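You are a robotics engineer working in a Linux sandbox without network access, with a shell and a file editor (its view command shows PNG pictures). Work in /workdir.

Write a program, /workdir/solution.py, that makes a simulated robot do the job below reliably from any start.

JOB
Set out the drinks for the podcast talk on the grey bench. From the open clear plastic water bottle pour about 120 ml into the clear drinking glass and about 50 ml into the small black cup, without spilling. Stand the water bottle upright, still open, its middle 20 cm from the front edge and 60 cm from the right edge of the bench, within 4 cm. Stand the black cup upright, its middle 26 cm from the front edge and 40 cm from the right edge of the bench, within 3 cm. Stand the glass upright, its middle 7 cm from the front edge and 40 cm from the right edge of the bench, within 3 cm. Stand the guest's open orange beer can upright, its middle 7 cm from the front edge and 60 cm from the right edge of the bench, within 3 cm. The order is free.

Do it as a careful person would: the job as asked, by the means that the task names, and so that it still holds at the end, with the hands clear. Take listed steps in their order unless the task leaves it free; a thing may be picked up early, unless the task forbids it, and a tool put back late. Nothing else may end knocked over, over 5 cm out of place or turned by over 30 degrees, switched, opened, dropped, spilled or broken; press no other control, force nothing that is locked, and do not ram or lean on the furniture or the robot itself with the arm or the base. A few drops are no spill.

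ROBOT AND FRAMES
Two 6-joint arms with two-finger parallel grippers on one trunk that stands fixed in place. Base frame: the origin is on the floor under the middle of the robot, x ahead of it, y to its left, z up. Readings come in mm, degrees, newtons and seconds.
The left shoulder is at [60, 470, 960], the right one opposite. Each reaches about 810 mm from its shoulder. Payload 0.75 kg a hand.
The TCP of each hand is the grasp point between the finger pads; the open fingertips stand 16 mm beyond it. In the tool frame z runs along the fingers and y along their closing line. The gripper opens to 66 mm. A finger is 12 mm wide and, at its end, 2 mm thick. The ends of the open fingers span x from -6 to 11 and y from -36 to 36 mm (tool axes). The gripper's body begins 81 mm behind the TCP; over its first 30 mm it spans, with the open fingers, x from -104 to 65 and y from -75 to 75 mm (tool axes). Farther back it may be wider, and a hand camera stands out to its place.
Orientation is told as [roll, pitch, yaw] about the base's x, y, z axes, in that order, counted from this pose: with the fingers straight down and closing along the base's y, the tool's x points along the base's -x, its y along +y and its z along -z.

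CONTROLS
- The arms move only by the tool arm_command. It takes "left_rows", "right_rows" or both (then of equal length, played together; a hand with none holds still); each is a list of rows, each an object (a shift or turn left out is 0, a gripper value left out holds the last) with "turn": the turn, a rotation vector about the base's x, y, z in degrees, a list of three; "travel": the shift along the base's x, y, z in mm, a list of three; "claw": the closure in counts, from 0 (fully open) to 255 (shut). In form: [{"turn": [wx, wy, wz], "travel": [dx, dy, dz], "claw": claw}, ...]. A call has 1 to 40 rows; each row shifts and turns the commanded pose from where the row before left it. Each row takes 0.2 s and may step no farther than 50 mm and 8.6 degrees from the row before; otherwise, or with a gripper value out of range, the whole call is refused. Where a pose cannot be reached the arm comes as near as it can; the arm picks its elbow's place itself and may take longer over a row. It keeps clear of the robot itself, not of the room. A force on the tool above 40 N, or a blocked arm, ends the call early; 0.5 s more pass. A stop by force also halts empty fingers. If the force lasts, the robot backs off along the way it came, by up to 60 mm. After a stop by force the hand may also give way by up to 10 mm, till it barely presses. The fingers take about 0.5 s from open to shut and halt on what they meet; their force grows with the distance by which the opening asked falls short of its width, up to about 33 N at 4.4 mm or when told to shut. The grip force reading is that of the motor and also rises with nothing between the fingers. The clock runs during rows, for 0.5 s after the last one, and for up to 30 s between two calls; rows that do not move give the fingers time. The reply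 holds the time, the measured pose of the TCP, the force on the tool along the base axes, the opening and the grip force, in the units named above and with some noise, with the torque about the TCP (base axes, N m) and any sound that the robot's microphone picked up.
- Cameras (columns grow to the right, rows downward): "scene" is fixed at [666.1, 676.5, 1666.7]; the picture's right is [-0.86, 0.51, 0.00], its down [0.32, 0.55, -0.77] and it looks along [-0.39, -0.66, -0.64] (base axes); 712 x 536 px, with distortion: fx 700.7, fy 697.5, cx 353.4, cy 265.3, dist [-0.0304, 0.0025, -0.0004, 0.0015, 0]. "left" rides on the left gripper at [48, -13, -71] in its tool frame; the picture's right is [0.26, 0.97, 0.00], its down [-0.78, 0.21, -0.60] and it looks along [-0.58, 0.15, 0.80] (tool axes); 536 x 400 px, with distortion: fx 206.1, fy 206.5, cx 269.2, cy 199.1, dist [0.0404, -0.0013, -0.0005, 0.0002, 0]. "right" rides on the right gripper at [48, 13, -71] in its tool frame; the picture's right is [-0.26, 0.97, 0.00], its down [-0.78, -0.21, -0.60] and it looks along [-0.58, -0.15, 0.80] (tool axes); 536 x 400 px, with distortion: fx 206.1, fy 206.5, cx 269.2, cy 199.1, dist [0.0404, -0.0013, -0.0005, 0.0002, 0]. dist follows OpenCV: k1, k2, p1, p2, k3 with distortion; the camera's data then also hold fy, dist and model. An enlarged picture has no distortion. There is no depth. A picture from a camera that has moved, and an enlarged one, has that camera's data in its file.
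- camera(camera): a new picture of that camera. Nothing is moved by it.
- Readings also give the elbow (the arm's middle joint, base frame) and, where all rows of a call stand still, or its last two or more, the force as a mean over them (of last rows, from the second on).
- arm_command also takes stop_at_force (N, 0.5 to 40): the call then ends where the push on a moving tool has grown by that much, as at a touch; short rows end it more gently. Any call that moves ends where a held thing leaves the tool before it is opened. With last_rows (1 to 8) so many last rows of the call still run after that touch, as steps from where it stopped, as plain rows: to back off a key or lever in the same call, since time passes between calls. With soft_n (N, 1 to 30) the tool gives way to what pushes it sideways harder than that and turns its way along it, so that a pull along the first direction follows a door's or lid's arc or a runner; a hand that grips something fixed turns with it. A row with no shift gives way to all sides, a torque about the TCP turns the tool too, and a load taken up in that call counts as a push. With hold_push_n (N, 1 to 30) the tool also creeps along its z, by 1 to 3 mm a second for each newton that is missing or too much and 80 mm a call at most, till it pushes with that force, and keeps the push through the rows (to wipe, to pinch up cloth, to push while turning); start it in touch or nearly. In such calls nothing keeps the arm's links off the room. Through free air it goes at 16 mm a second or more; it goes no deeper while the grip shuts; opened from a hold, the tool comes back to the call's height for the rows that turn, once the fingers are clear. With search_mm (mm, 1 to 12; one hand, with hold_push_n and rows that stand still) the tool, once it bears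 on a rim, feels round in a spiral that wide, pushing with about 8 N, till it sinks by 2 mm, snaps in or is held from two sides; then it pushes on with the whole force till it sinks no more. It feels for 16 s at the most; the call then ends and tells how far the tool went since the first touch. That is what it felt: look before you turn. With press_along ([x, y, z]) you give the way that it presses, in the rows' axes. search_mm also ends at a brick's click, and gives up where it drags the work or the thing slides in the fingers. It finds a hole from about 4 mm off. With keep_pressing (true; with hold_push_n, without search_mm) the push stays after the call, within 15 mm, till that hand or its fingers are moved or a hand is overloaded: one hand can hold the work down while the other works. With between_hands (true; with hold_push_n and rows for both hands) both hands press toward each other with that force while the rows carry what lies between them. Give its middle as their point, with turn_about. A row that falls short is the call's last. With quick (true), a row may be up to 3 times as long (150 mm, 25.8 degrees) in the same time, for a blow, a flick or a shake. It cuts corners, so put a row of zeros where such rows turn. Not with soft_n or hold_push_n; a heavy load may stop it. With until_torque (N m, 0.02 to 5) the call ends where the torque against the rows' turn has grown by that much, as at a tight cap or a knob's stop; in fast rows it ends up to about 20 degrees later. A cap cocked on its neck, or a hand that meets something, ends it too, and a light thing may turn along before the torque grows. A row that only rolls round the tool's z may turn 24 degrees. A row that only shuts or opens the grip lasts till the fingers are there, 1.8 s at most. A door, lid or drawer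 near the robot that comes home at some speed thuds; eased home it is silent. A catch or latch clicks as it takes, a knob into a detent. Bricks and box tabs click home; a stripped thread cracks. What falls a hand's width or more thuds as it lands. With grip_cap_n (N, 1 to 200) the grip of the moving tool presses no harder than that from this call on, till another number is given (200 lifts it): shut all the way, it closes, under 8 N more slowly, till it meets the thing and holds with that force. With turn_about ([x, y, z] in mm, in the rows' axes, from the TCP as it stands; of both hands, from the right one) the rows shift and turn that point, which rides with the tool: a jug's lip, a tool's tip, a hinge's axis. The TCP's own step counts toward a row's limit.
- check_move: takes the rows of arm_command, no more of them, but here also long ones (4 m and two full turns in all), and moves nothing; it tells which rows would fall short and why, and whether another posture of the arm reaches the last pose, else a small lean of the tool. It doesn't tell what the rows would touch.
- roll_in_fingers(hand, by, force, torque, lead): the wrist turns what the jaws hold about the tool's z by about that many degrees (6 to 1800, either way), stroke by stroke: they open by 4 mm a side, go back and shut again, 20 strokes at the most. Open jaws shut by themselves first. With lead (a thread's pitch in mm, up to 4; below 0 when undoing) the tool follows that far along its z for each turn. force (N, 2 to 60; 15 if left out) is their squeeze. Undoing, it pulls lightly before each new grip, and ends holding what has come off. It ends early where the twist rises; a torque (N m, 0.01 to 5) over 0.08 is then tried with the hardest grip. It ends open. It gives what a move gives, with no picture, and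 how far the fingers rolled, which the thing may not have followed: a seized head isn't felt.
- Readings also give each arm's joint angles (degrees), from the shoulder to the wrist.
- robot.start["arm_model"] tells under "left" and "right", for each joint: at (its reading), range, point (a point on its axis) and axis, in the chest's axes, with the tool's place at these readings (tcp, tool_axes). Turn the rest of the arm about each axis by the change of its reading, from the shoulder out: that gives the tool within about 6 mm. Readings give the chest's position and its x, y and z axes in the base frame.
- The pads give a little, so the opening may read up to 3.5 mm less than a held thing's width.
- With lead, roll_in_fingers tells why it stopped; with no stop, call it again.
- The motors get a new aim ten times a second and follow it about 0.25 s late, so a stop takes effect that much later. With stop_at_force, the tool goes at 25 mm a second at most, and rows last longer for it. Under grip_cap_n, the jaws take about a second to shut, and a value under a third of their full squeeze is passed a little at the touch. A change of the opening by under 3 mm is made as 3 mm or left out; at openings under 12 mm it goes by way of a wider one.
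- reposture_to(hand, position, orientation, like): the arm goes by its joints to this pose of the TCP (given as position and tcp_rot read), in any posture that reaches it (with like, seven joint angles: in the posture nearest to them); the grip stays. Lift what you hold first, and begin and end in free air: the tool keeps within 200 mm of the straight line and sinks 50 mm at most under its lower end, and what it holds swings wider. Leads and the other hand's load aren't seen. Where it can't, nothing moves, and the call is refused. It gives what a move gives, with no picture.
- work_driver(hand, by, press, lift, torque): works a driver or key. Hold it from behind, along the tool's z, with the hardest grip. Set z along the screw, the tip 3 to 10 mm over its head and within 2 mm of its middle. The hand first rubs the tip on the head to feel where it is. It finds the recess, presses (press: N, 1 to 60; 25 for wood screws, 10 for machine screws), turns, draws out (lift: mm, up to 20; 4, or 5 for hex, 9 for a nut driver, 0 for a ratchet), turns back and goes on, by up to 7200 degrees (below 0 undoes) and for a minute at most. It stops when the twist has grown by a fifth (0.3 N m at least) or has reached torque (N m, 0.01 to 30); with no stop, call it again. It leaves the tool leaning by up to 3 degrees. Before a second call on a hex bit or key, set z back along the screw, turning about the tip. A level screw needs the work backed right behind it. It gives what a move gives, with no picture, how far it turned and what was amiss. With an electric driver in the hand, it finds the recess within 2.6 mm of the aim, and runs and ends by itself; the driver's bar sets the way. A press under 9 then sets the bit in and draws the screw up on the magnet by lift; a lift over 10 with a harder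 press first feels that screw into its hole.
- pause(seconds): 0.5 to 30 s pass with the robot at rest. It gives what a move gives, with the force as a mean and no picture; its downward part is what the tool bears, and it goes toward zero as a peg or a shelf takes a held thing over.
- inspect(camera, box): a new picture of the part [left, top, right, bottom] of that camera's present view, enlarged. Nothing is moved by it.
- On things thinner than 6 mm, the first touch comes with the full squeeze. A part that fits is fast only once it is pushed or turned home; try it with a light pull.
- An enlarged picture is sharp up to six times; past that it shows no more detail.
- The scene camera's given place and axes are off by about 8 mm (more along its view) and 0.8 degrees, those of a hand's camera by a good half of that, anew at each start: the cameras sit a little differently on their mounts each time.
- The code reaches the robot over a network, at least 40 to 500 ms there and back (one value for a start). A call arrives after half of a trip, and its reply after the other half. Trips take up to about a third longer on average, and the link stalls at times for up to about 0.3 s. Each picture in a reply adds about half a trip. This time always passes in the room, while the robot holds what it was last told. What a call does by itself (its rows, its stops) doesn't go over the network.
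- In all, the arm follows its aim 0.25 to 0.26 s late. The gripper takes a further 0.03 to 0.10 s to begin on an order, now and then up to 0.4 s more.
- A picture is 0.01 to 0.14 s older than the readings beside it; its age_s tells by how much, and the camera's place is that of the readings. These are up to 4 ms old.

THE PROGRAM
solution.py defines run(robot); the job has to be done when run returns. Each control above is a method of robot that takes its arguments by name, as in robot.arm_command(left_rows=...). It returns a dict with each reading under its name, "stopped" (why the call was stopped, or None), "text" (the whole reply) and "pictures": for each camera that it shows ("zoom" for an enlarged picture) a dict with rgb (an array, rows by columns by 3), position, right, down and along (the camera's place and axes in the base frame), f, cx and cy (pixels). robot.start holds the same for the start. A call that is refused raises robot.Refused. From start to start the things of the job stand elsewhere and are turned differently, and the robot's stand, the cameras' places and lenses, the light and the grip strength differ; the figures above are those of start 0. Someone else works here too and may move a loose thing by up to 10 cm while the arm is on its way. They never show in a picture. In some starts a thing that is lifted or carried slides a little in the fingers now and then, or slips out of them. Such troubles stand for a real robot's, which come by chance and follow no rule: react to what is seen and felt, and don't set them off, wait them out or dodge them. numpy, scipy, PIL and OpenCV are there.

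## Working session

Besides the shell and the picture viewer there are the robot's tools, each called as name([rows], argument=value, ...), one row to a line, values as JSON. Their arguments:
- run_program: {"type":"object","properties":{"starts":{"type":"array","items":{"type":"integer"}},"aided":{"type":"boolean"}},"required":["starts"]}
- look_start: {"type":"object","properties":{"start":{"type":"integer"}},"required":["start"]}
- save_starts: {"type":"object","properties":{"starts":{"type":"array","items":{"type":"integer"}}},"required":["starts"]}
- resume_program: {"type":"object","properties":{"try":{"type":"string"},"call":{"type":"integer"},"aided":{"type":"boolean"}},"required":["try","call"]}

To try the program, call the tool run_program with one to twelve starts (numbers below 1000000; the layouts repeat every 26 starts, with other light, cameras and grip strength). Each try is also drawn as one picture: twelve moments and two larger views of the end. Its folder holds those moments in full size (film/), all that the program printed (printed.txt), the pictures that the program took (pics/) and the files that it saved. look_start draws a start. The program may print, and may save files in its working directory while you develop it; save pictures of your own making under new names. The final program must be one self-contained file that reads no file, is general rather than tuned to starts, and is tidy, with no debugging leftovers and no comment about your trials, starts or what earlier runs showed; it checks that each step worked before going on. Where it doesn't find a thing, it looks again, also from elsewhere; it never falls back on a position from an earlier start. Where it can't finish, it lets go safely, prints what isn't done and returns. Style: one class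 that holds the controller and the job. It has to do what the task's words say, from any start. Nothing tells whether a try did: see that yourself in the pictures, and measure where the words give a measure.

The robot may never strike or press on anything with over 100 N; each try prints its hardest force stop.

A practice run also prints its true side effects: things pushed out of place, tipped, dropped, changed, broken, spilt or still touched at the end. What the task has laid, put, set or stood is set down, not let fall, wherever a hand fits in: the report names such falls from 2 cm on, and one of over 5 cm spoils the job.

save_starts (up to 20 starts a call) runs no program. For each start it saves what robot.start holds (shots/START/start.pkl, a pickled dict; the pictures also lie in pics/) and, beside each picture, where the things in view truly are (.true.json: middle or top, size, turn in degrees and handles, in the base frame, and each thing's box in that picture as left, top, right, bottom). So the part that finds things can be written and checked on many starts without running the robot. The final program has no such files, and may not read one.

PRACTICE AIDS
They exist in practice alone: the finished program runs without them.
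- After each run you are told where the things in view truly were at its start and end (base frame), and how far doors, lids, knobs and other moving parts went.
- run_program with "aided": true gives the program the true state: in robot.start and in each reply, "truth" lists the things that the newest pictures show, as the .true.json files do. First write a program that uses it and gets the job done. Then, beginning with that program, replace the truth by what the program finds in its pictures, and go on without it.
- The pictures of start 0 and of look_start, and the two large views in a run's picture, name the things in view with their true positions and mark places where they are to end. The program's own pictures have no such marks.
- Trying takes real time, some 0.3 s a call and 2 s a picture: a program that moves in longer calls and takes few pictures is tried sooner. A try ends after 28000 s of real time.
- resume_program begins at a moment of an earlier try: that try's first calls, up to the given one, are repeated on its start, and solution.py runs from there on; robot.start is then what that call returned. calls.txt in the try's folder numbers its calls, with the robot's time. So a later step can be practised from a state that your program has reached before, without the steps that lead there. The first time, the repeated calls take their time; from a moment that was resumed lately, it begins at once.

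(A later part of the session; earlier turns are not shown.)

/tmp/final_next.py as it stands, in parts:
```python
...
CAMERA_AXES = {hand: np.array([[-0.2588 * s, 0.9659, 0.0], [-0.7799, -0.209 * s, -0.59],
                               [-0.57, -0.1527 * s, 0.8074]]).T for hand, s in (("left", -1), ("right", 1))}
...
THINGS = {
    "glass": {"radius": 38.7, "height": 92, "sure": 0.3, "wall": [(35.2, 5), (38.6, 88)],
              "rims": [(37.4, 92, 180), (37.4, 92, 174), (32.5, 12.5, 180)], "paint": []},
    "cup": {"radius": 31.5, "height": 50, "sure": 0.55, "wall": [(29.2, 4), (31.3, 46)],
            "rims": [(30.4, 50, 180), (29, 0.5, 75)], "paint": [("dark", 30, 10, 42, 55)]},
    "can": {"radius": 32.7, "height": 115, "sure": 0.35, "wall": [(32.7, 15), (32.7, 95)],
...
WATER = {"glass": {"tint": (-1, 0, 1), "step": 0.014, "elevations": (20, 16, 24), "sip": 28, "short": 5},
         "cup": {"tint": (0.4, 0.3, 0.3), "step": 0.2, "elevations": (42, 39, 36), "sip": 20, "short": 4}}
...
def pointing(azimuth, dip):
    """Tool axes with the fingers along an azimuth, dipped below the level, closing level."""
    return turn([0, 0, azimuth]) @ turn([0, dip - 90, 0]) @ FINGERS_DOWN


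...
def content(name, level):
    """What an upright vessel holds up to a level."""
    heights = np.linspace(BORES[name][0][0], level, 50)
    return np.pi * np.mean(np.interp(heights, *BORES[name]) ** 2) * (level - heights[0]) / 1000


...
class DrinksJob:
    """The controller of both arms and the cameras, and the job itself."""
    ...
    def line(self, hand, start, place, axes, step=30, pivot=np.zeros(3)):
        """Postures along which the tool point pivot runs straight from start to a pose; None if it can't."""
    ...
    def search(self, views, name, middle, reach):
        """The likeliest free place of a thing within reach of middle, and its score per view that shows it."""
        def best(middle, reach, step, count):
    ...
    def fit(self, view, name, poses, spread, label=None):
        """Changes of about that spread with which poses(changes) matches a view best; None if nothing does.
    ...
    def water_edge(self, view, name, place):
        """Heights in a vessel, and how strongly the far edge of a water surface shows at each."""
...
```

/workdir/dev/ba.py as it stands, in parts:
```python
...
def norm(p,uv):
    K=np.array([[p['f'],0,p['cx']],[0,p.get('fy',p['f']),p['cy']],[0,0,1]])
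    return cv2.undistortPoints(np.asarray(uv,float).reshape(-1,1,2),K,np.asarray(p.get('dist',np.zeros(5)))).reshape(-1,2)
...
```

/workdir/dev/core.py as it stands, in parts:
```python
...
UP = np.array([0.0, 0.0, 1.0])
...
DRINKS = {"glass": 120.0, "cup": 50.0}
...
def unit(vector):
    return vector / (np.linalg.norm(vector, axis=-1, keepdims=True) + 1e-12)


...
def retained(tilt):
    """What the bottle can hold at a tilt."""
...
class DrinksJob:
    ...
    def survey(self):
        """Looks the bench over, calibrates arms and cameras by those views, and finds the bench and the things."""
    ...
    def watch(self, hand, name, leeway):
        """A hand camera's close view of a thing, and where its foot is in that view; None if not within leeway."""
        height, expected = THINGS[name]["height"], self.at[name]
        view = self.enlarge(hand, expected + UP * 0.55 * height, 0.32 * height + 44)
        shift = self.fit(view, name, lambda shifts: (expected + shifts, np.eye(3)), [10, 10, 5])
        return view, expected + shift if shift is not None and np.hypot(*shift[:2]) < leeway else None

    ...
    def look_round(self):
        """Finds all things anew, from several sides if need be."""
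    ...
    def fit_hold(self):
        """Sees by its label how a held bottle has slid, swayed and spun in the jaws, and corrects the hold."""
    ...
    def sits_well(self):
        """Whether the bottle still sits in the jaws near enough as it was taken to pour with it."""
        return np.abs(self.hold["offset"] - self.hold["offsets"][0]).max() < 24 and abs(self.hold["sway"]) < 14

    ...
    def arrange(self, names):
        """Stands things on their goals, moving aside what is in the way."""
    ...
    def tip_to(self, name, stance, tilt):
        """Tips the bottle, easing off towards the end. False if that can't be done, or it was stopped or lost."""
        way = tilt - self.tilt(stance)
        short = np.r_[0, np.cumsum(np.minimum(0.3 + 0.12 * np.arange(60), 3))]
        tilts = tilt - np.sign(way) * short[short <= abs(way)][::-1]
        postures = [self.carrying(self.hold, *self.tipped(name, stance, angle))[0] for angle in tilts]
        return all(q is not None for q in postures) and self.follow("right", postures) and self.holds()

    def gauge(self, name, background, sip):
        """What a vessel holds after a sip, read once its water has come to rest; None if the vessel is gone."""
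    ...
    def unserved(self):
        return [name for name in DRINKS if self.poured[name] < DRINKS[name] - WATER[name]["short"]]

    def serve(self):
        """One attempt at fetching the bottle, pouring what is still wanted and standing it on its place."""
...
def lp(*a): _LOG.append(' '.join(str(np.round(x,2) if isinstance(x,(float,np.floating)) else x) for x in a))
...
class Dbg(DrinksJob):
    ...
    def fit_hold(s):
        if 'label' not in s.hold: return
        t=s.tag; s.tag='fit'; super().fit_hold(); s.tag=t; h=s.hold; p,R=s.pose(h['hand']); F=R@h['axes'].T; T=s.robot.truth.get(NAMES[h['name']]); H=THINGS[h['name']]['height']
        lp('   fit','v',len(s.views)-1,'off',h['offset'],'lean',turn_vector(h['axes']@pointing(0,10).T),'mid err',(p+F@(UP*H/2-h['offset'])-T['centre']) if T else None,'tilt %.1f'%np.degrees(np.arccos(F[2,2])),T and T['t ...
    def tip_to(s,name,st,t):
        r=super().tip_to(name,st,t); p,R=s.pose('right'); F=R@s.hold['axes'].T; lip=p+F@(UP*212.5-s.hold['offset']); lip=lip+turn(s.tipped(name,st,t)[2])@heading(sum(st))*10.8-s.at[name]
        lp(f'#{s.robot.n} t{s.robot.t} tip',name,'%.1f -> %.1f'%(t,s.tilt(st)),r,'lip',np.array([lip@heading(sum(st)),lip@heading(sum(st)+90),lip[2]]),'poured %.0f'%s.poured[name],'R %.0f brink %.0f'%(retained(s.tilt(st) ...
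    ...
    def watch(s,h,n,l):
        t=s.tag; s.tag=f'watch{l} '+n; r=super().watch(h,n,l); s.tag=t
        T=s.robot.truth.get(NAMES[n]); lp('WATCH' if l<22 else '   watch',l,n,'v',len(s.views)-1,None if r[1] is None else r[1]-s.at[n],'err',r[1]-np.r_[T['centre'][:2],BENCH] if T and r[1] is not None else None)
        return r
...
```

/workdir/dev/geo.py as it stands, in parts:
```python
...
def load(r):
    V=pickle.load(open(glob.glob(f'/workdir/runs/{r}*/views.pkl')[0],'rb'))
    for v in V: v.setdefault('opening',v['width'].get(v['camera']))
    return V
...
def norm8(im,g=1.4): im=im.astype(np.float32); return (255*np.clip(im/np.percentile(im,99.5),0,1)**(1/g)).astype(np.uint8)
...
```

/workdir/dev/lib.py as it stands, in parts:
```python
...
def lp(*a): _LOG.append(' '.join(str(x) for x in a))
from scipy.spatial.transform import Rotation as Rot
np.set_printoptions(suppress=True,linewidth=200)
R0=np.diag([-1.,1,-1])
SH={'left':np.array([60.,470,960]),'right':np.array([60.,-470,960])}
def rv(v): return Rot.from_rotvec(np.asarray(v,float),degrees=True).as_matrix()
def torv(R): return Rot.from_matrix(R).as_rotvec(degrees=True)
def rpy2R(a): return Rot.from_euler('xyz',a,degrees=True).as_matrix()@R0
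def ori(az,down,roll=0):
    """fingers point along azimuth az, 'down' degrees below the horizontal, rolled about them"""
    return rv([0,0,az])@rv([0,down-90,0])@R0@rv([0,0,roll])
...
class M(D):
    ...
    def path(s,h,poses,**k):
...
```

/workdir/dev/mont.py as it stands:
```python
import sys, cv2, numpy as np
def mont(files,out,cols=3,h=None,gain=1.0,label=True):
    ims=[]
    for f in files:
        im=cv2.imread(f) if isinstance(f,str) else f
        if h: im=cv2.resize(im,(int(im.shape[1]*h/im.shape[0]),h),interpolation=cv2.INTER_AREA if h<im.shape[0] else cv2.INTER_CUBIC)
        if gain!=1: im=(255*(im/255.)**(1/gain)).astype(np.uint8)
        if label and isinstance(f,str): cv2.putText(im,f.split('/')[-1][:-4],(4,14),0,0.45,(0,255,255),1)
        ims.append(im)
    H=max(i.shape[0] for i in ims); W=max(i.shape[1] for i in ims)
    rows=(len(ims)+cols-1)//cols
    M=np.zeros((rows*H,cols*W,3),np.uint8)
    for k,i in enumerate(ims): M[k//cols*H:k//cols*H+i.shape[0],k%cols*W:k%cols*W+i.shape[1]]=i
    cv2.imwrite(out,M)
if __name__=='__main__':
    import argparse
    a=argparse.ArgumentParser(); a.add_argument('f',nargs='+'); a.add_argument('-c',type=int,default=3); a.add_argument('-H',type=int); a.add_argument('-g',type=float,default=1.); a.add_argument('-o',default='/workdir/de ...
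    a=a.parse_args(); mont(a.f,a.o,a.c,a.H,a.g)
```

View /workdir/dev/m.png

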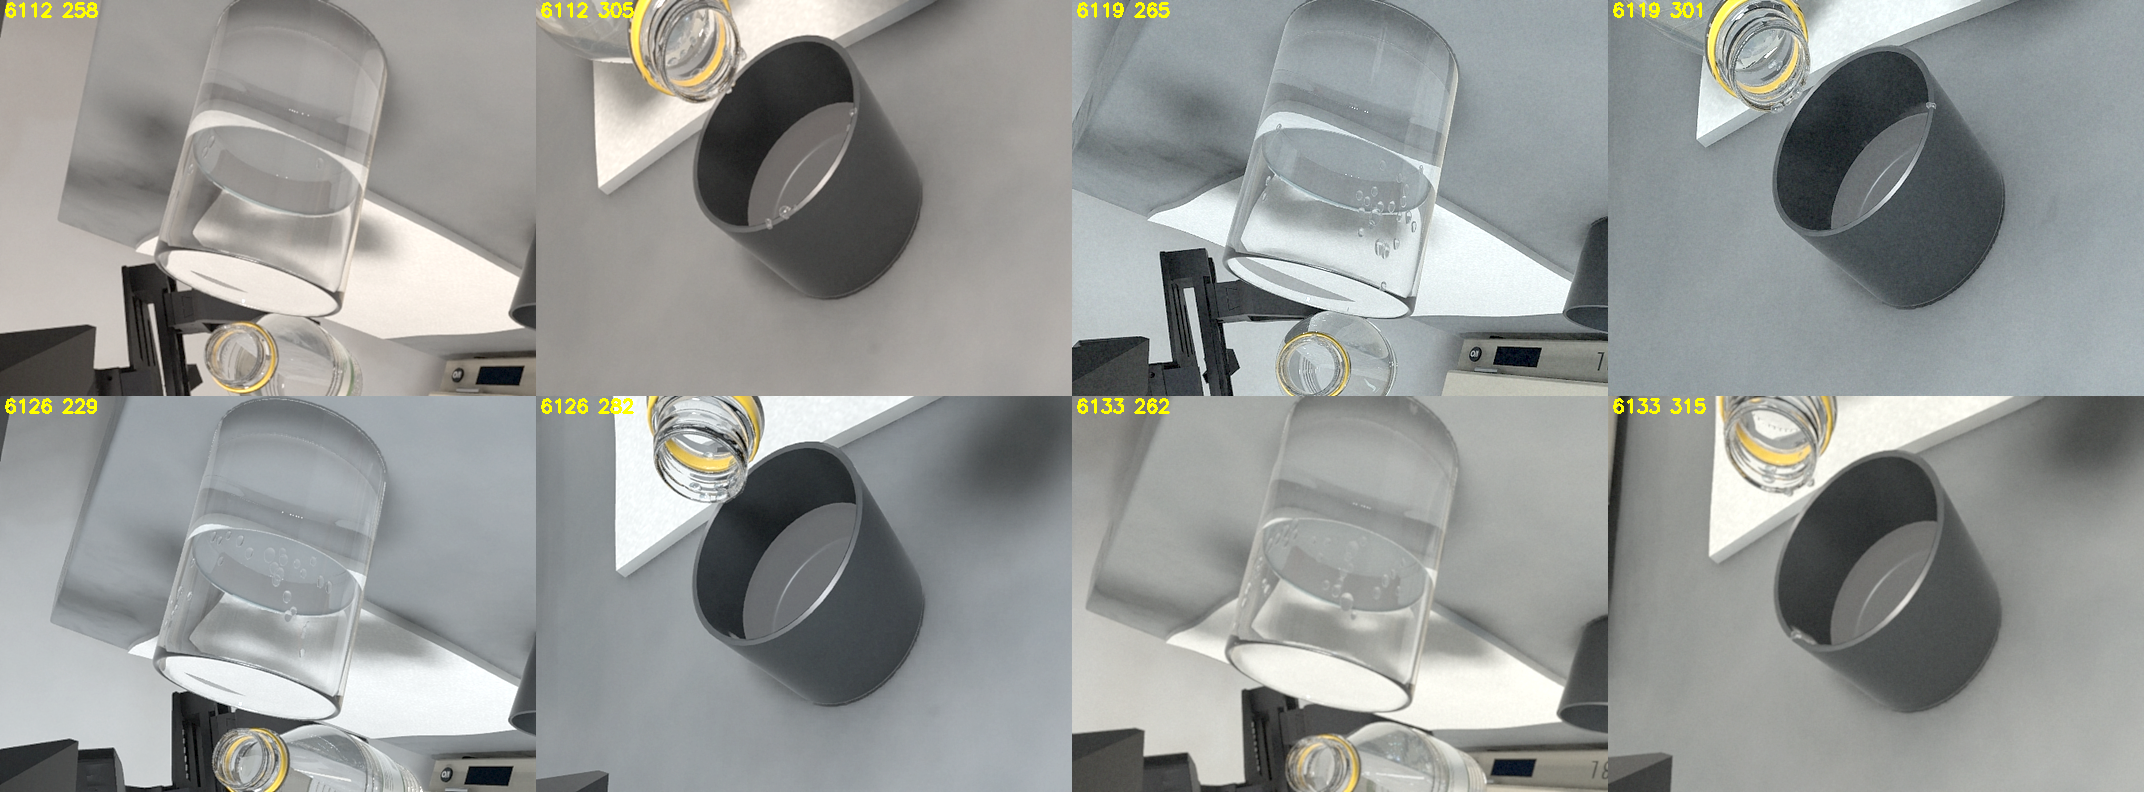

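```bash
cd /workdir && ls runs/060_start6126/ runs/060_start6126/pics | tail -80 | tr '\n' ' '; cat dev/geo.py | head -80; cat dev/x.sh dev/final.sh; cat dev/dbg.py; cat dev/e18.py
```

```text
212_right.json 212_right.png 218_zoom.json 218_zoom.png 220_zoom.json 220_zoom.png 221_right.json 221_right.png 227_zoom.json 227_zoom.png 229_zoom.json 229_zoom.png 233_right.json 233_right.png 235_right.json 235_right.png 239_zoom.json 239_zoom.png 242_zoom.json 242_zoom.png 243_right.json 243_right.png 248_zoom.json 248_zoom.png 249_right.json 249_right.png 255_zoom.json 255_zoom.png 257_zoom.json 257_zoom.png 258_right.json 258_right.png 263_zoom.json 263_zoom.png 265_zoom.json 265_zoom.png 266_right.json 266_right.png 272_zoom.json 272_zoom.png 274_zoom.json 274_zoom.png 275_right.json 275_right.png 280_zoom.json 280_zoom.png 282_zoom.json 282_zoom.png 287_right.json 287_right.png 289_right.json 289_right.png 301_zoom.json 301_zoom.png 302_zoom.json 302_zoom.png 303_zoom.json 303_zoom.png 306_zoom.json 306_zoom.png 307_zoom.json 307_zoom.png 308_zoom.json 308_zoom.png 310_zoom.json 310_zoom.png 312_zoom.json 312_zoom.png 314_zoom.json 314_zoom.png 315_zoom.json 315_zoom.png 316_zoom.json 316_zoom.png 332_zoom.json 332_zoom.png 333_zoom.json 333_zoom.png 334_zoom.json 334_zoom.png import sys,glob,pickle; sys.path.insert(0,'/workdir/dev')
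from core import *
from mont import mont
def load(r):
    V=pickle.load(open(glob.glob(f'/workdir/runs/{r}*/views.pkl')[0],'rb'))
    for v in V: v.setdefault('opening',v['width'].get(v['camera']))
    return V
def rect(v,c,x0,x1,z0,z1,s=4):
    """view resampled on the upright plane through the axis at c that faces the camera"""
    k=unit((c-v['place'])*[1,1,0]); e=np.cross(k,UP)
    X,Z=np.meshgrid(np.arange(x0,x1,1/s),np.arange(z1,z0,-1/s)); P=c+X[...,None]*e+Z[...,None]*UP
    uv=project(v,P).astype(np.float32); return cv2.remap(v['image'],uv[...,0],uv[...,1],cv2.INTER_CUBIC)
def norm8(im,g=1.4): im=im.astype(np.float32); return (255*np.clip(im/np.percentile(im,99.5),0,1)**(1/g)).astype(np.uint8)
def circ(c,r,z,n=90):
    a=np.linspace(0,2*np.pi,n); return c+np.c_[r*np.cos(a),r*np.sin(a),np.full(n,z)]
def dots(im,v,P,col=(255,0,0),s=1):
    for u in project(v,P)*s+(s-1)/2: cv2.circle(im,tuple(np.round(np.clip(u,-9999,9999)*8).astype(int)),6,col,-1,cv2.LINE_AA,3)
#!/bin/sh
# experiment build: src parts (without the tail) + dbg + dev/$1.py
cd /workdir; cat $(ls src/*.py | grep -v 99_) dev/dbg.py > dev/core.py; cat dev/core.py dev/$1.py > solution.py; python3 -m py_compile solution.py
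#!/bin/sh
cd /workdir; cat $(ls src/*.py | grep -v 99_) dev/dbg.py > dev/core.py; cat src/*.py | cat -s > /tmp/f.py
python3 - <<'P'
import re
s=''.join(open(f).read() for f in sorted(__import__('glob').glob('/workdir/src/*.py')))
s=re.sub(r'\n\n\n+(    )',r'\n\n\1',s); open('/workdir/solution.py','w').write(s)
P
python3 -m py_compile solution.py && md5sum solution.py && wc -l solution.py

import pickle
np.set_printoptions(suppress=True,linewidth=200,precision=1)
_LOG=[]
def lp(*a): _LOG.append(' '.join(str(np.round(x,2) if isinstance(x,(float,np.floating)) else x) for x in a))
NAMES={'bottle':'water bottle','glass':'glass','cup':'mixing cup','can':'open beer can'}
CAL={10:dict(right=[5.6,1.8,-2,-.5,0,.2,-.4,-.1,.5,1.7,-1.4,1.5],left=[-3.3,.8,-5.2,.3,.3,0,1.1,-.2,0,-2.9,-.7,.5]),
     4:dict(right=[-.9,-.6,2.5,.1,-.1,-.2,.6,-.1,-.2,-1.8,-1.6,-1.5],left=[-1.9,-2.3,7,.4,-.2,.2,0,-.3,.3,-.2,.7,2.8])}
class Spy:
    def __init__(s,r): s.r=r; s.truth={}; s.n=0; s.Refused=r.Refused; s.start=r.start; s.take(r.start)
    def take(s,x):
        for t in x.get('truth') or []: s.truth[t['name']]=t
        if 'time_s' in x: s.t=x['time_s']
        return x
    def __getattr__(s,k):
        def f(**a):
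            s.n+=1; x=s.take(getattr(s.r,k)(**a))
            if x.get('stopped'): lp('STOPPED',s.n,x['stopped'])
            for l in x['text'].split('\n'):
                if any(w in l for w in('sound','reach','short','slip','left the','heard')): lp('TEXT',s.n,l[:200])
            return x
        return f
class Dbg(DrinksJob):
    def __init__(s,robot):
        super().__init__(Spy(robot)); s.views=[]; s.tag=''
    def restore(s,run):
        c=pickle.load(open(f'/workdir/runs/{run}/cal.pkl','rb')); s.joint_error,s.mount_error=c['je'],c['me']; s.corner=c.get('corner'); s.at=c.get('at',{})
        s.robot.start=dict(s.robot.start,pictures={c:s.robot.camera(camera=c)['pictures'][c] for c in('left','right','scene')})
        for h in SHOULDER: s.command[h]=s.read_joints(h)
    def cal(s,k):
        for h in SHOULDER: s.mount_error[h]=np.array(CAL[k][h][:6],float); s.joint_error[h]=np.array(CAL[k][h][6:],float)
    def photograph(s,camera,box=None):
        v=super().photograph(camera,box); v['tag']=s.tag; v['box']=box; v['call']=s.robot.n; v['truth']=dict(s.robot.truth); v['t']=s.robot.t
        v['tool']={h:s.pose(h) for h in SHOULDER}; v['width']={h:s.opening(h) for h in SHOULDER}; s.views.append(v)
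        for o in s.views[:-(30 if s.tag=='survey' and len(s.views)<20 else 4)]:
            for k in [k for k in o if not isinstance(k,str) or k=='colours']: del o[k]
        return v
    def move(s,hand,place,axes,*a,**k):
        n=s.robot.n; r=super().move(hand,place,axes,*a,**k); p,R=s.pose(hand)
        lp(f'#{s.robot.n} t{s.robot.t} move',hand[0],s.robot.n-n,place,'miss',p-place,turn_vector(R@axes.T),'q',s.joints(hand).round(0),'w',s.opening(hand),'F%d'%np.linalg.norm(s.state[hand+'_wrist_force'])); return r
    def grip(s,hand,width):
        r=super().grip(hand,width); lp(f'#{s.robot.n} grip',hand[0],width,'->',s.opening(hand),s.state[hand+'_grip_force'],s.pose(hand)[0]); return r
    def search(s,views,name,middle,reach,*a,**k):
        p,sc=super().search(views,name,middle,reach,*a,**k); t=s.robot.truth.get(NAMES[name])
        lp(f'   search {name} v{len(s.views)-1} n{len(views)} r{np.max(reach)}',p[:2],'%.2f'%sc,'err',(p[:2]-t['centre'][:2]) if t else None); return p,sc
    def find_bench(s,views):
        c=super().find_bench(views); t=s.robot.truth.get('face towel'); lp('bench',c,np.array(t['centre'][:2])-[231,174] if t else None); return c
    def calibrate(s,views):
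        k=super().calibrate(views); lp('calib',k,s.joint_error,s.mount_error); return k
    def pick(s,hold,az):
        s.tag='pick '+hold['name']; lp('PICK',hold['name'],hold['offset'],'dip',np.degrees(np.arcsin(-hold['axes'][2,2])),'az',az); r=super().pick(hold,az); lp('PICKED',r); s.tr(hold['name']); s.tag='after '+hold['name']; return r
    def transport(s,end,az):
        r=super().transport(end,az); lp('TRANSPORTED',r,end); s.tr(s.hold['name']); return r
    def route(s,*a,**k):
        r=super().route(*a,**k)
        if k: lp('ROUTE',k,r is not None)
        return r
    def others_moved(s,n):
        r=super().others_moved(n)
        if r: lp('TEXT others moved',n)
        return r
    def put_down(s):
        n=s.hold['name']; super().put_down(); lp('PUT',n,s.at[n]); s.tr(n)
    def reposture(s,hand,q):
        super().reposture(hand,q); lp(f'#{s.robot.n} t{s.robot.t} repost',hand[0],q.round(0),'miss',s.joints(hand)-q)
    def note_label(s,h,az):
        t=s.tag; s.tag='label'; r=super().note_label(h,az); s.tag=t; T=s.robot.truth.get(NAMES['bottle']); lp('LABEL v',len(s.views)-1,r[1][0]-s.at['bottle'],'off',(s.pose(h)[0]-r[1][0])@r[2][0],'err',r[1][0]+UP*106-T['centre'] if T else None); return r
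    def fit_hold(s):
        if 'label' not in s.hold: return
        t=s.tag; s.tag='fit'; super().fit_hold(); s.tag=t; h=s.hold; p,R=s.pose(h['hand']); F=R@h['axes'].T; T=s.robot.truth.get(NAMES[h['name']]); H=THINGS[h['name']]['height']
        lp('   fit','v',len(s.views)-1,'off',h['offset'],'lean',turn_vector(h['axes']@pointing(0,10).T),'mid err',(p+F@(UP*H/2-h['offset'])-T['centre']) if T else None,'tilt %.1f'%np.degrees(np.arccos(F[2,2])),T and T['tilt'])
    def tip_to(s,name,st,t):
        r=super().tip_to(name,st,t); p,R=s.pose('right'); F=R@s.hold['axes'].T; lip=p+F@(UP*212.5-s.hold['offset']); lip=lip+turn(s.tipped(name,st,t)[2])@heading(sum(st))*10.8-s.at[name]
        lp(f'#{s.robot.n} t{s.robot.t} tip',name,'%.1f -> %.1f'%(t,s.tilt(st)),r,'lip',np.array([lip@heading(sum(st)),lip@heading(sum(st)+90),lip[2]]),'poured %.0f'%s.poured[name],'R %.0f brink %.0f'%(retained(s.tilt(st)),s.brink),'w',s.opening('right')); return r
    def water_edge(s,v,n,p):
        h,S=super().water_edge(v,n,p); k=S.argmax(); v['vessel']=(n,p); lp('   water v',len(s.views)-1,'h %.2f step %.3f second %.3f ml %.0f'%(h[k],S[k],S[np.abs(h-h[k])>3].max(),content(n,h[k]))); return h,S
    def watch(s,h,n,l):
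        t=s.tag; s.tag=f'watch{l} '+n; r=super().watch(h,n,l); s.tag=t
        T=s.robot.truth.get(NAMES[n]); lp('WATCH' if l<22 else '   watch',l,n,'v',len(s.views)-1,None if r[1] is None else r[1]-s.at[n],'err',r[1]-np.r_[T['centre'][:2],BENCH] if T and r[1] is not None else None)
        return r
    def vantage(s,n,st):
        q=super().vantage(n,st); lp('POUR',n,'stance',np.array(st),'swing %.0f'%(st[0]-bearing(s.at[n]-SHOULDER['right'])),'vantage',q); return q
    def txy(s,n): return np.r_[s.robot.truth[NAMES[n]]['centre'][:2],BENCH]
    def tr(s,n):
        t=s.robot.truth.get(NAMES[n])
        if t: lp('   truth',n,t['centre'],'tilt',t['tilt'],'yaw',t['yaw'],t['foot_top_z'])
    def save(s):
        pickle.dump([{k:x for k,x in v.items() if isinstance(k,str) and k!='colours'} for v in s.views],open('views.pkl','wb')); open('log.txt','w').write('\n'.join(_LOG)+'\n')
        pickle.dump(dict(je=s.joint_error,me=s.mount_error,corner=s.corner,at=s.at,hold=s.hold and {k:v for k,v in s.hold.items() if k!='label'},poured=s.poured),open('cal.pkl','wb'))
def run(robot):
    d=Dbg(robot)
    try: body(d)
    except Exception:
        import traceback; lp(traceback.format_exc()); print(traceback.format_exc()[-600:])
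    finally: d.save()
def body(d):
    d.tag='survey'; d.run()
    print({n:(d.at[n]-d.goal(n))[:2].round() for n in d.at})
```

```bash
cd /workdir && cat runs/060_start6126/pics/282_zoom.json; echo; cat runs/060_start6126/pics/275_right.json; echo; cat > dev/sips.py <<'E'
"""re-read the gauge zooms of clean runs: sequence of (hand tilt after tip-back, ml)"""
import sys,json,glob,importlib.util,pickle; import numpy as np,cv2
spec=importlib.util.spec_from_file_location('S','/tmp/final_next.py'); S=importlib.util.module_from_spec(spec); spec.loader.exec_module(S)
class R0: start={}
def view(g):
    j=json.load(open(g[:-3]+'json')); im=cv2.imread(g)[...,::-1].copy()
    return dict(camera='scene',image=im,focal=np.array([j['f'],j['f']]),centre=np.array([j['cx'],j['cy']]),place=np.array(j['position']),axes=np.stack([j[k] for k in('right','down','along')],1))
OUT={}
for run in sys.argv[1:]:
  for f in sorted(glob.glob(f'/workdir/runs/{run}*')):
    J=S.DrinksJob(R0)
    C=[l.split()[3] for l in open(f+'/calls.txt') if len(l.split())>3]
    P=sorted(p for p in glob.glob(f+'/pics/*.png') if not p.split('/')[-1].startswith('000'))
    I=[k for k,c in enumerate(C) if c in('inspect','camera')]
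    if len(I)!=len(P): print(f,len(I),len(P)); continue
    pic=dict(zip(I,P)); G=[k for k in I if C[k]=='inspect' and C[k-1]=='pause']
    print('==',f.split('start')[1],open(f+'/printed.txt').read().strip()[-50:]); last=None; line=''
    for k in G:
        v=view(pic[k])
        if last is None or np.linalg.norm(v['place']-last)>20:
            last=v['place']; best=None
            for name in('glass','cup'):
                a=v['axes'][:,2]; H=S.THINGS[name]['height']; mid=v['place']+a*((S.BENCH+.55*H-v['place'][2])/a[2]); mid[2]=S.BENCH
                for z in(-16,-8,0,8,16):
                    m=v['place']+a*((S.BENCH+z+.55*H-v['place'][2])/a[2]); m[2]=S.BENCH+z
                    p,sc=J.search([v],name,m,30)
                    if best is None or sc/S.THINGS[name]['sure']**.5>best[0]: best=(sc/S.THINGS[name]['sure']**.5,name,p)
            _,name,p=best; line+='\n  '+name+':'
        sh=J.fit(v,name,lambda s:(p+s,np.eye(3)),[10,10,5])
        if sh is None: line+=' ?'; continue
        h,st=J.water_edge(v,name,p+sh); ml=S.content(name,h[st.argmax()]) if st.max()>S.WATER[name]['step'] else 0
        if C[k-2]=='arm_command':
            nx=[i for i in I if i>k and C[i]=='camera'][0]; j=json.load(open(pic[nx][:-3]+'json'))
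            A=np.stack([j[x] for x in('right','down','along')],1)@S.CAMERA_AXES['right'].T
            ax=A@S.pointing(0,10)[2]
            line+=' | %.1f:'%np.degrees(np.arccos(ax[2]))
        line+=' %.0f'%ml
    print(line[1:],flush=True)
E
time python3 dev/sips.py 060
```

```text
{"position": [416.8, -79.1, 1119.0], "right": [-0.9023, -0.0017, -0.4309], "down": [0.0872, 0.9786, -0.1864], "along": [0.4221, -0.2057, -0.883], "f": 691.9, "cx": 290.1, "cy": 545.5, "age_s": 0.019}
{"position": [403.6, -402.6, 1009.0], "right": [-0.2549, 0.3039, -0.918], "down": [-0.2663, 0.8906, 0.3687], "along": [0.9296, 0.3385, -0.1461], "f": 206.1, "cx": 269.2, "cy": 199.1, "fy": 206.5, "dist": [0.0404, -0.0013, -0.0005, 0.0002, 0], "model": "radial", "age_s": 0.033}
== 6112 Done: 123 ml in the glass, 52 ml in the cup.
  glass: ? ? ? ? ? ? ? ? ? ? ? ? ? ? ? ? ? ?
  glass: ? ? ? ? ? ? ? ?
== 6119 Done: 117 ml in the glass, 47 ml in the cup.
  glass: ? ? ? ? ? ? ? ? ? ? ? ? ? ? ? ?
  glass: ? ? ? ? ?
== 6126 Done: 117 ml in the glass, 61 ml in the cup.
  glass: ? ? ? ? ? ? ? ? ? ? ? ? ? ? ?
  glass: ? ? ? ? ? ? ? ? ?
== 6133 Done: 122 ml in the glass, 51 ml in the cup.
  glass: ? ? ? ? ? ? ? ? ? ? ? ? ? ? ?
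  glass: ? ? ? ? ? ? ? ? ?
real	0m35.306s
user	0m35.424s
sys	0m1.695s
```

```bash
cd /workdir && sed -i "s|a=v\['axes'\]\[:,2\]; H=|a=S.sight(v,[268,200]); H=|" dev/sips.py && time python3 dev/sips.py 060 057 058 059
```

```text
== 6112 Done: 123 ml in the glass, 52 ml in the cup.
  glass: | 65.5: 0 | 73.8: 0 | 77.7: 0 | 79.6: 0 | 81.8: 7 7 | 84.8: 42 42 | 85.7: 67 67 | 87.3: 96 96 | 87.1: 108 108 | 87.4: 110 109 | 3.8: 121 121
  cup: | 88.5: 3 3 | 90.3: 23 23 | 90.6: 39 35 | 7.0: 46 46
== 6119 Done: 117 ml in the glass, 47 ml in the cup.
  glass: | 64.1: 245 | 72.0: 241 | 76.3: 0 | 79.0: 0 | 81.0: 35 36 | 82.3: 62 62 | 83.4: 87 87 | 84.7: 108 107 | 84.3: 118 117 | 1.0: 121 121
  cup: | 84.7: 0 | 85.6: 15 14 | 0.6: 47 47
== 6126 Done: 117 ml in the glass, 61 ml in the cup.
  glass: | 62.7: 0 | 71.0: 0 | 74.9: 0 | 77.5: 0 | 80.2: 0 | 82.2: 0 0 | 82.9: 0 0 | 85.2: 0 0 | 85.4: 106 107 | 1.6: 117 118
  cup: | 85.7: 0 | 87.5: 0 0 | 88.1: 0 0 | 88.5: 0 0 | 1.0: 0 0
== 6133 Done: 122 ml in the glass, 51 ml in the cup.
  glass: | 62.1: 0 | 70.6: 0 | 73.8: 0 | 75.9: 27 27 | 78.1: 54 55 | 79.4: 83 83 | 79.8: 103 104 | 80.0: 112 112 | 1.7: 125 125
  cup: | 79.3: 1 | 81.2: 25 25 | 82.4: 40 39 | 82.1: 44 44 | 2.7: 51 51
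== 6028 Done: 121 ml in the glass, 55 ml in the cup.
  glass: | 63.1: 0 | 71.1: 0 | 75.2: 0 | 77.8: 0 0 | 79.6: 49 40 | 80.8: 67 77 | 81.4: 67 67 | 83.5: 105 104 | 84.0: 114 114 | 83.8: 115 116 | 5.1: 115 116
  cup: | 84.9: 12 12 | 85.6: 28 29 | 86.9: 43 43 | 86.1: 43 43 | 86.4: 44 44 | 86.3: 45 45 | 4.4: 54 54
== 6035 Done: 115 ml in the glass, 48 ml in the cup.
  glass: | 61.0: 0 | 69.1: 0 | 73.0: 0 | 75.9: 0 | 77.8: 29 28 | 79.1: 51 50 | 80.7: 81 82 | 82.1: 110 110 | 2.7: 116 115
  cup: | 82.1: 1 | 83.7: 28 28 | 83.7: 40 39 | 3.7: 43 46
== 6042 Done: 118 ml in the glass, 52 ml in the cup.
  glass: | 67.6: 0 | 76.4: 0 | 79.7: 0 | 82.4: 0 4 | 84.0: 0 43 | 86.0: 69 69 | 87.1: 98 99 | 87.3: 111 113 | 4.8: 117 116
  cup: | 86.3: 8 9 | 87.2: 21 22 | 87.8: 37 37 | 87.8: 43 43 | 87.8: 44 44 | 4.4: 51 50
== 6049 Done: 118 ml in the glass, 51 ml in the cup.
  glass: | 64.7: 0 | 72.4: 0 | 76.3: 0 | 79.2: 7 7 | 81.6: 46 46 | 82.2: 68 68 | 83.5: 98 97 | 83.5: 107 107 | 0.3: 116 115
  cup: | 82.3: 1 | 84.1: 19 19 | 84.3: 33 32 | 84.7: 43 43 | 84.3: 43 43 | 3.0: 50 49
== 6056 Done: 123 ml in the glass, 48 ml in the cup.
  glass: | 63.7: 0 | 71.7: 0 | 76.1: 0 | 78.6: 34 36 | 79.5: 58 56 | 80.9: 84 88 | 81.8: 107 106 | 82.2: 115 115 | 1.0: 122 122
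  cup: | 84.3: 3 | 85.6: 17 17 | 86.8: 34 34 | 87.4: 48 47 | 86.8: 48 48 | 5.3: 51 51
== 6063 Done: 124 ml in the glass, 47 ml in the cup.
  glass: | 58.8: 0 | 67.0: 0 | 70.9: 15 14 12 14 | 72.7: 51 52 | 74.6: 79 79 | 75.4: 104 102 | 76.0: 118 118 | 75.7: 120 121 | 75.8: 121 120 | 4.9: 132 127
  cup: | 77.7: 15 15 | 78.8: 29 29 | 79.1: 40 40 | 79.1: 39 39 | 79.2: 42 42 | 5.3: 46 48
== 6070 Done: 116 ml in the glass, 51 ml in the cup.
  glass: | 66.0: 0 | 74.3: 0 | 78.5: 0 | 80.3: 12 11 | 82.0: 41 43 | 83.3: 86 85 | 84.3: 104 103 | 3.3: 118 117
  cup: | 85.1: 10 10 | 86.1: 29 29 | 86.2: 37 37 38 | 4.0: 49 49
== 6077 Done: 119 ml in the glass, 51 ml in the cup.
  glass: | 66.9: 0 | 75.0: 0 | 79.4: 0 | 82.3: 0 0 | 83.8: 0 0 | 85.3: 42 0 | 86.9: 0 0 | 86.7: 0 0 | 3.7: 0 0
  cup: | 88.0: 0 | 89.0: 0 0 | 90.1: 0 0 | 89.7: 0 0 | 3.3: 0 0
== 6084 Done: 117 ml in the glass, 52 ml in the cup.
  glass: | 63.0: 0 | 71.9: 0 | 75.4: 0 | 77.2: 0 | 79.4: 0 16 | 81.0: 0 0 | 82.6: 0 0 | 83.5: 0 0 | 2.2: 0 0
  cup: | 83.3: 4 | 84.9: 0 0 | 84.3: 0 0 | 84.4: 0 0 | 84.9: 0 0 | 2.6: 0 0
== 6091 Done: 119 ml in the glass, 51 ml in the cup.
  glass: | 64.4: 0 | 72.1: 0 | 76.3: 0 | 77.8: 22 22 | 79.7: 49 50 | 81.6: 93 93 | 81.8: 108 107 | 81.9: 112 112 | 3.2: 119 117
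  cup: | 82.6: 7 7 | 83.6: 26 26 | 84.2: 41 41 | 2.3: 50 49
== 6098 Done: 116 ml in the glass, 46 ml in the cup.
  glass: | 62.8: 0 | 70.6: 0 | 74.6: 0 | 77.4: 0 | 80.0: 15 16 | 82.1: 25 26 | 82.8: 70 71 | 85.8: 109 110 | 84.7: 115 119 | 85.0: 117 116 | 2.6: 117 116
  cup: | 87.1: 14 14 | 88.7: 33 33 33 | 88.6: 42 43 | 2.4: 48 48
== 6105 Done: 115 ml in the glass, 48 ml in the cup.
  glass: | 69.3: 0 | 76.3: 0 | 80.7: 0 | 83.7: 0 | 84.9: 0 | 87.2: 15 8 | 88.4: 42 42 | 89.0: 74 74 | 91.4: 101 103 | 89.2: 101 103 | 90.1: 102 112 | 4.3: 112 113
  cup: | 91.6: 8 9 | 92.8: 31 30 | 5.5: 43 44
real	3m2.355s
user	2m59.438s
sys	0m5.959s
```

```bash
cd /workdir && python3 - <<'E'
import sys; sys.path.insert(0,'dev')
import cv2,numpy as np
from geo import norm8,mont
ims=[]
for n in (242,248,255,257,263,265,272,274,280,282):
    im=norm8(cv2.imread(f'runs/060_start6126/pics/{n}_zoom.png')[...,::-1],1.5)[...,::-1].copy(); cv2.putText(im,str(n),(4,16),0,.6,(0,255,255),2); ims.append(im[:340,60:440])
mont(ims,'/workdir/dev/m.png',5)
E
sed -i "s|for z in(-16,-8,0,8,16):|for z in range(-28,29,4):|" dev/sips.py; time python3 dev/sips.py 060_start6126 058_start6077 059_start6084
```

```text
== 6126 Done: 117 ml in the glass, 61 ml in the cup.
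  glass: | 62.7: 0 | 71.0: 0 | 74.9: 0 | 77.5: 0 | 80.2: 0 | 82.2: 0 0 | 82.9: 0 0 | 85.2: 0 0 | 85.4: 0 0 | 1.6: 0 0
  cup: | 85.7: 0 | 87.5: 0 0 | 88.1: 0 0 | 88.5: 0 0 | 1.0: 0 0
== 6077 Done: 119 ml in the glass, 51 ml in the cup.
  glass: | 66.9: 0 | 75.0: 0 | 79.4: 0 | 82.3: 0 0 | 83.8: 0 0 | 85.3: 42 0 | 86.9: 0 0 | 86.7: 0 0 | 3.7: 0 0
  cup: | 88.0: 6 | 89.0: 0 0 | 90.1: 0 0 | 89.7: 0 0 | 3.3: 0 0
== 6084 Done: 117 ml in the glass, 52 ml in the cup.
  glass: | 63.0: 0 | 71.9: 0 | 75.4: 0 | 77.2: 0 | 79.4: 0 16 | 81.0: 0 0 | 82.6: 0 0 | 83.5: 0 0 | 2.2: 0 0
  cup: | 83.3: 4 | 84.9: 0 0 | 84.3: 0 0 | 84.4: 0 0 | 84.9: 0 0 | 2.6: 0 0
real	0m34.583s
user	0m34.270s
sys	0m1.032s
```

View /workdir/dev/m.png

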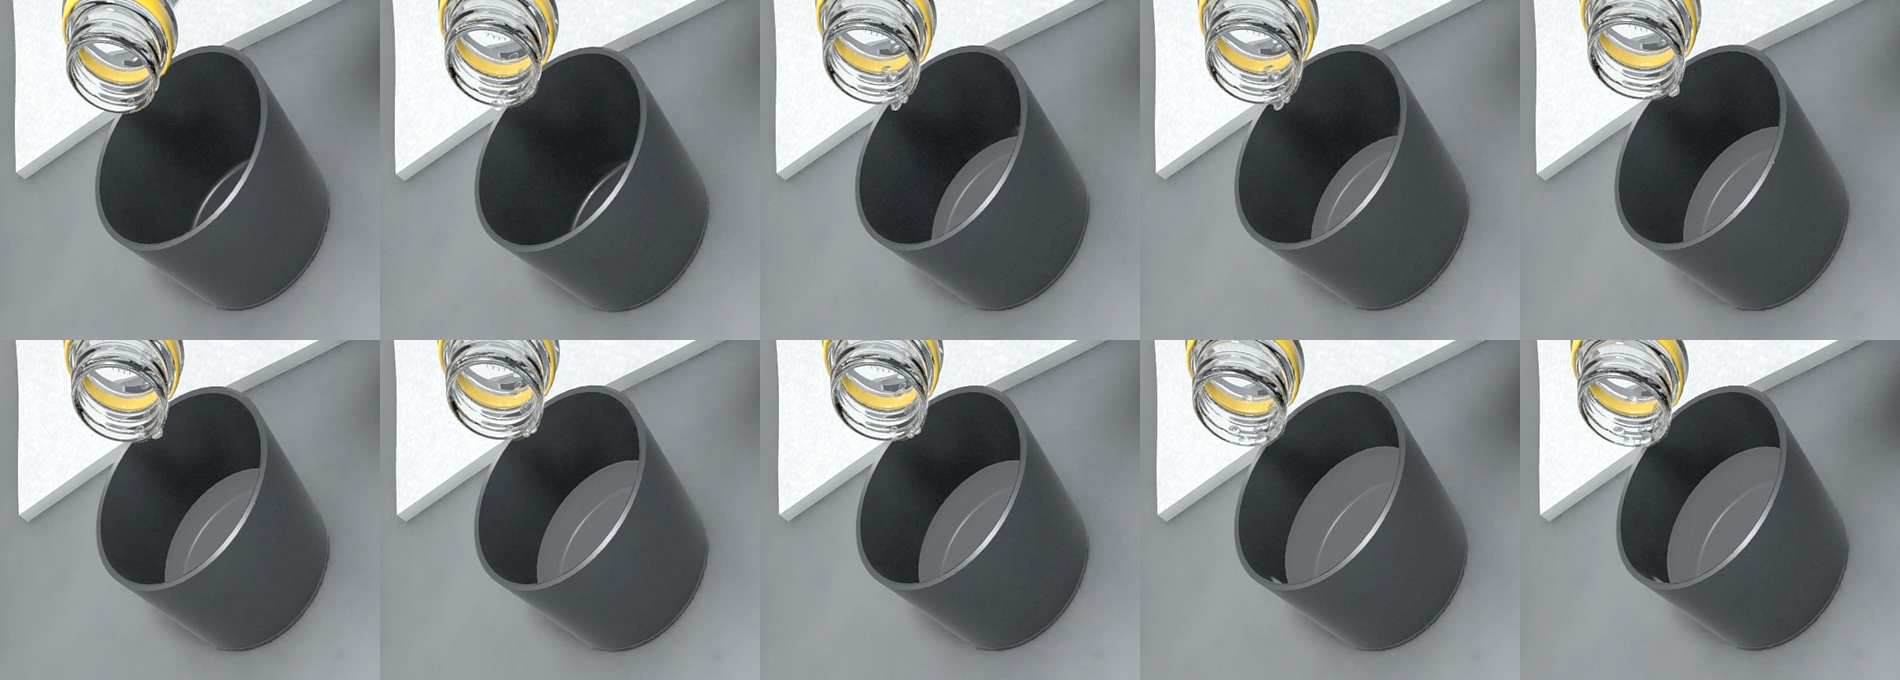

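```bash
cd /workdir && python3 - <<'E'
s=open('dev/sips.py').read()
s=s.replace("""        sh=J.fit(v,name,lambda s:(p+s,np.eye(3)),[10,10,5])
""","""        from scipy.spatial.transform import Rotation as Ro
        mid=S.UP*S.THINGS[name]['height']/2
        def poses(c):
            F=Ro.from_rotvec(np.c_[c[:,3:],0*c[:,0]],degrees=True).as_matrix(); return p+c[:,:3]+mid-F@mid,F
        if new:
            c=J.fit(v,name,poses,[8,8,5,3,3]); pl,F=poses(c[None]); pl,F=pl[0],F[0]; new=False
        v['place']=F.T@(v['place']-pl)+pl; v['axes']=F.T@v['axes']; p=pl
        sh=J.fit(v,name,lambda s:(p+s,np.eye(3)),[3,3,3])
""").replace("_,name,p=best;","_,name,p=best; new=True;").replace("range(-28,29,4)","range(-24,25,8)")
open('dev/sips.py','w').write(s)
E
time python3 dev/sips.py 060_start6126 058_start6077 059_start6084
```

```text
== 6126 Done: 117 ml in the glass, 61 ml in the cup.
  glass: | 62.7: 0 | 71.0: 0 | 74.9: 0 | 77.5: 0 | 80.2: 0 | 82.2: 0 0 | 82.9: 0 0 | 85.2: 0 0 | 85.4: 0 0 | 1.6: 0 0
  cup: | 85.7: 4 | 87.5: 26 26 | 88.1: 37 37 | 88.5: 46 46 | 1.0: 61 61
== 6077 Done: 119 ml in the glass, 51 ml in the cup.
  glass: | 66.9: 0 | 75.0: 0 | 79.4: 0 | 82.3: 20 20 | 83.8: 47 46 | 85.3: 68 68 | 86.9: 96 96 | 86.7: 109 108 | 3.7: 120 120
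  cup: | 88.0: 5 | 89.0: 23 23 | 90.1: 42 42 | 89.7: 42 42 | 3.3: 52 52
== 6084 Done: 117 ml in the glass, 52 ml in the cup.
  glass: | 63.0: 0 | 71.9: 0 | 75.4: 0 | 77.2: 0 | 79.4: 22 22 | 81.0: 44 45 | 82.6: 79 79 | 83.5: 99 99 | 2.2: 116 116
  cup: | 83.3: 4 | 84.9: 29 29 | 84.3: 35 35 | 84.4: 42 42 | 84.9: 47 46 | 2.6: 53 53
real	0m38.603s
user	0m37.908s
sys	0m1.404s
```

```bash
cd /workdir && cp -r src /tmp/src_bak10 && cat > dev/e22.py <<'E'

class Done(BaseException): pass
def dose(self, name, stance):
    tilts = np.arange(55.0, 103.0)
    retention = np.array([retained(tilt) for tilt in tilts])
    for tilt in (0, np.interp(-90 - self.brink, -retention, tilts)):
        if not self.tip_to(name, stance, tilt): return
        view, place = self.watch("left", name, 25)
        if place is None: return
        across = unit(np.cross(UP, place - view["place"]))
        self.at[name] = self.at[name] + across * (across @ (place - self.at[name]))
    background = self.water_edge(view, name, place)[1].clip(0, None) * (self.poured[name] == 0)
    self.brink += 30; n = 0
    while name in self.unserved() and n < 26:
        self.fit_hold()
        if not self.sits_well(): return
        if self.brink < retention[-1] + 5: break
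        big = self.poured[name] < 15
        sip = WATER[name]["sip"] if big else 4
        dwell = 1.5 if big or (name == 'glass' and n < 10) else 0
        n += not big
        aim = np.interp(1.7 * sip - self.brink, -retention, tilts)
        if not self.tip_to(name, stance, aim): return
        t0 = self.tilt(stance)
        if dwell: self.state = self.robot.pause(seconds=dwell)
        tilt = self.tilt(stance)
        if not self.tip_to(name, stance, tilt - 3.5): return
        poured = self.gauge(name, background, sip)
        if poured is None: return
        lp('SIP %s dwell %.1f sip %d aim %.2f t0 %.2f tilt %.2f head %.1f R %.1f gain %.1f total %.1f sway %.1f' % (name, dwell, sip, aim, t0, tilt, self.brink - retained(tilt), retained(tilt), poured - self.poured[name], poured, self.hold['sway']))
        self.brink = retained(tilt) + 0.7 * max(poured - self.poured[name], 0)
        self.poured[name] = poured
    DRINKS[name] = 0
Dbg.dose = dose
def body(d):
    DRINKS.update(glass=170.0, cup=80.0)
    d.tag='survey'; d.survey(); d.look_round()
    for _ in range(3):
        if d.unserved(): d.arrange(['cup','glass']); d.serve()
    print(d.poured)
E
sh dev/x.sh e22
```

```text
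(no output)
```

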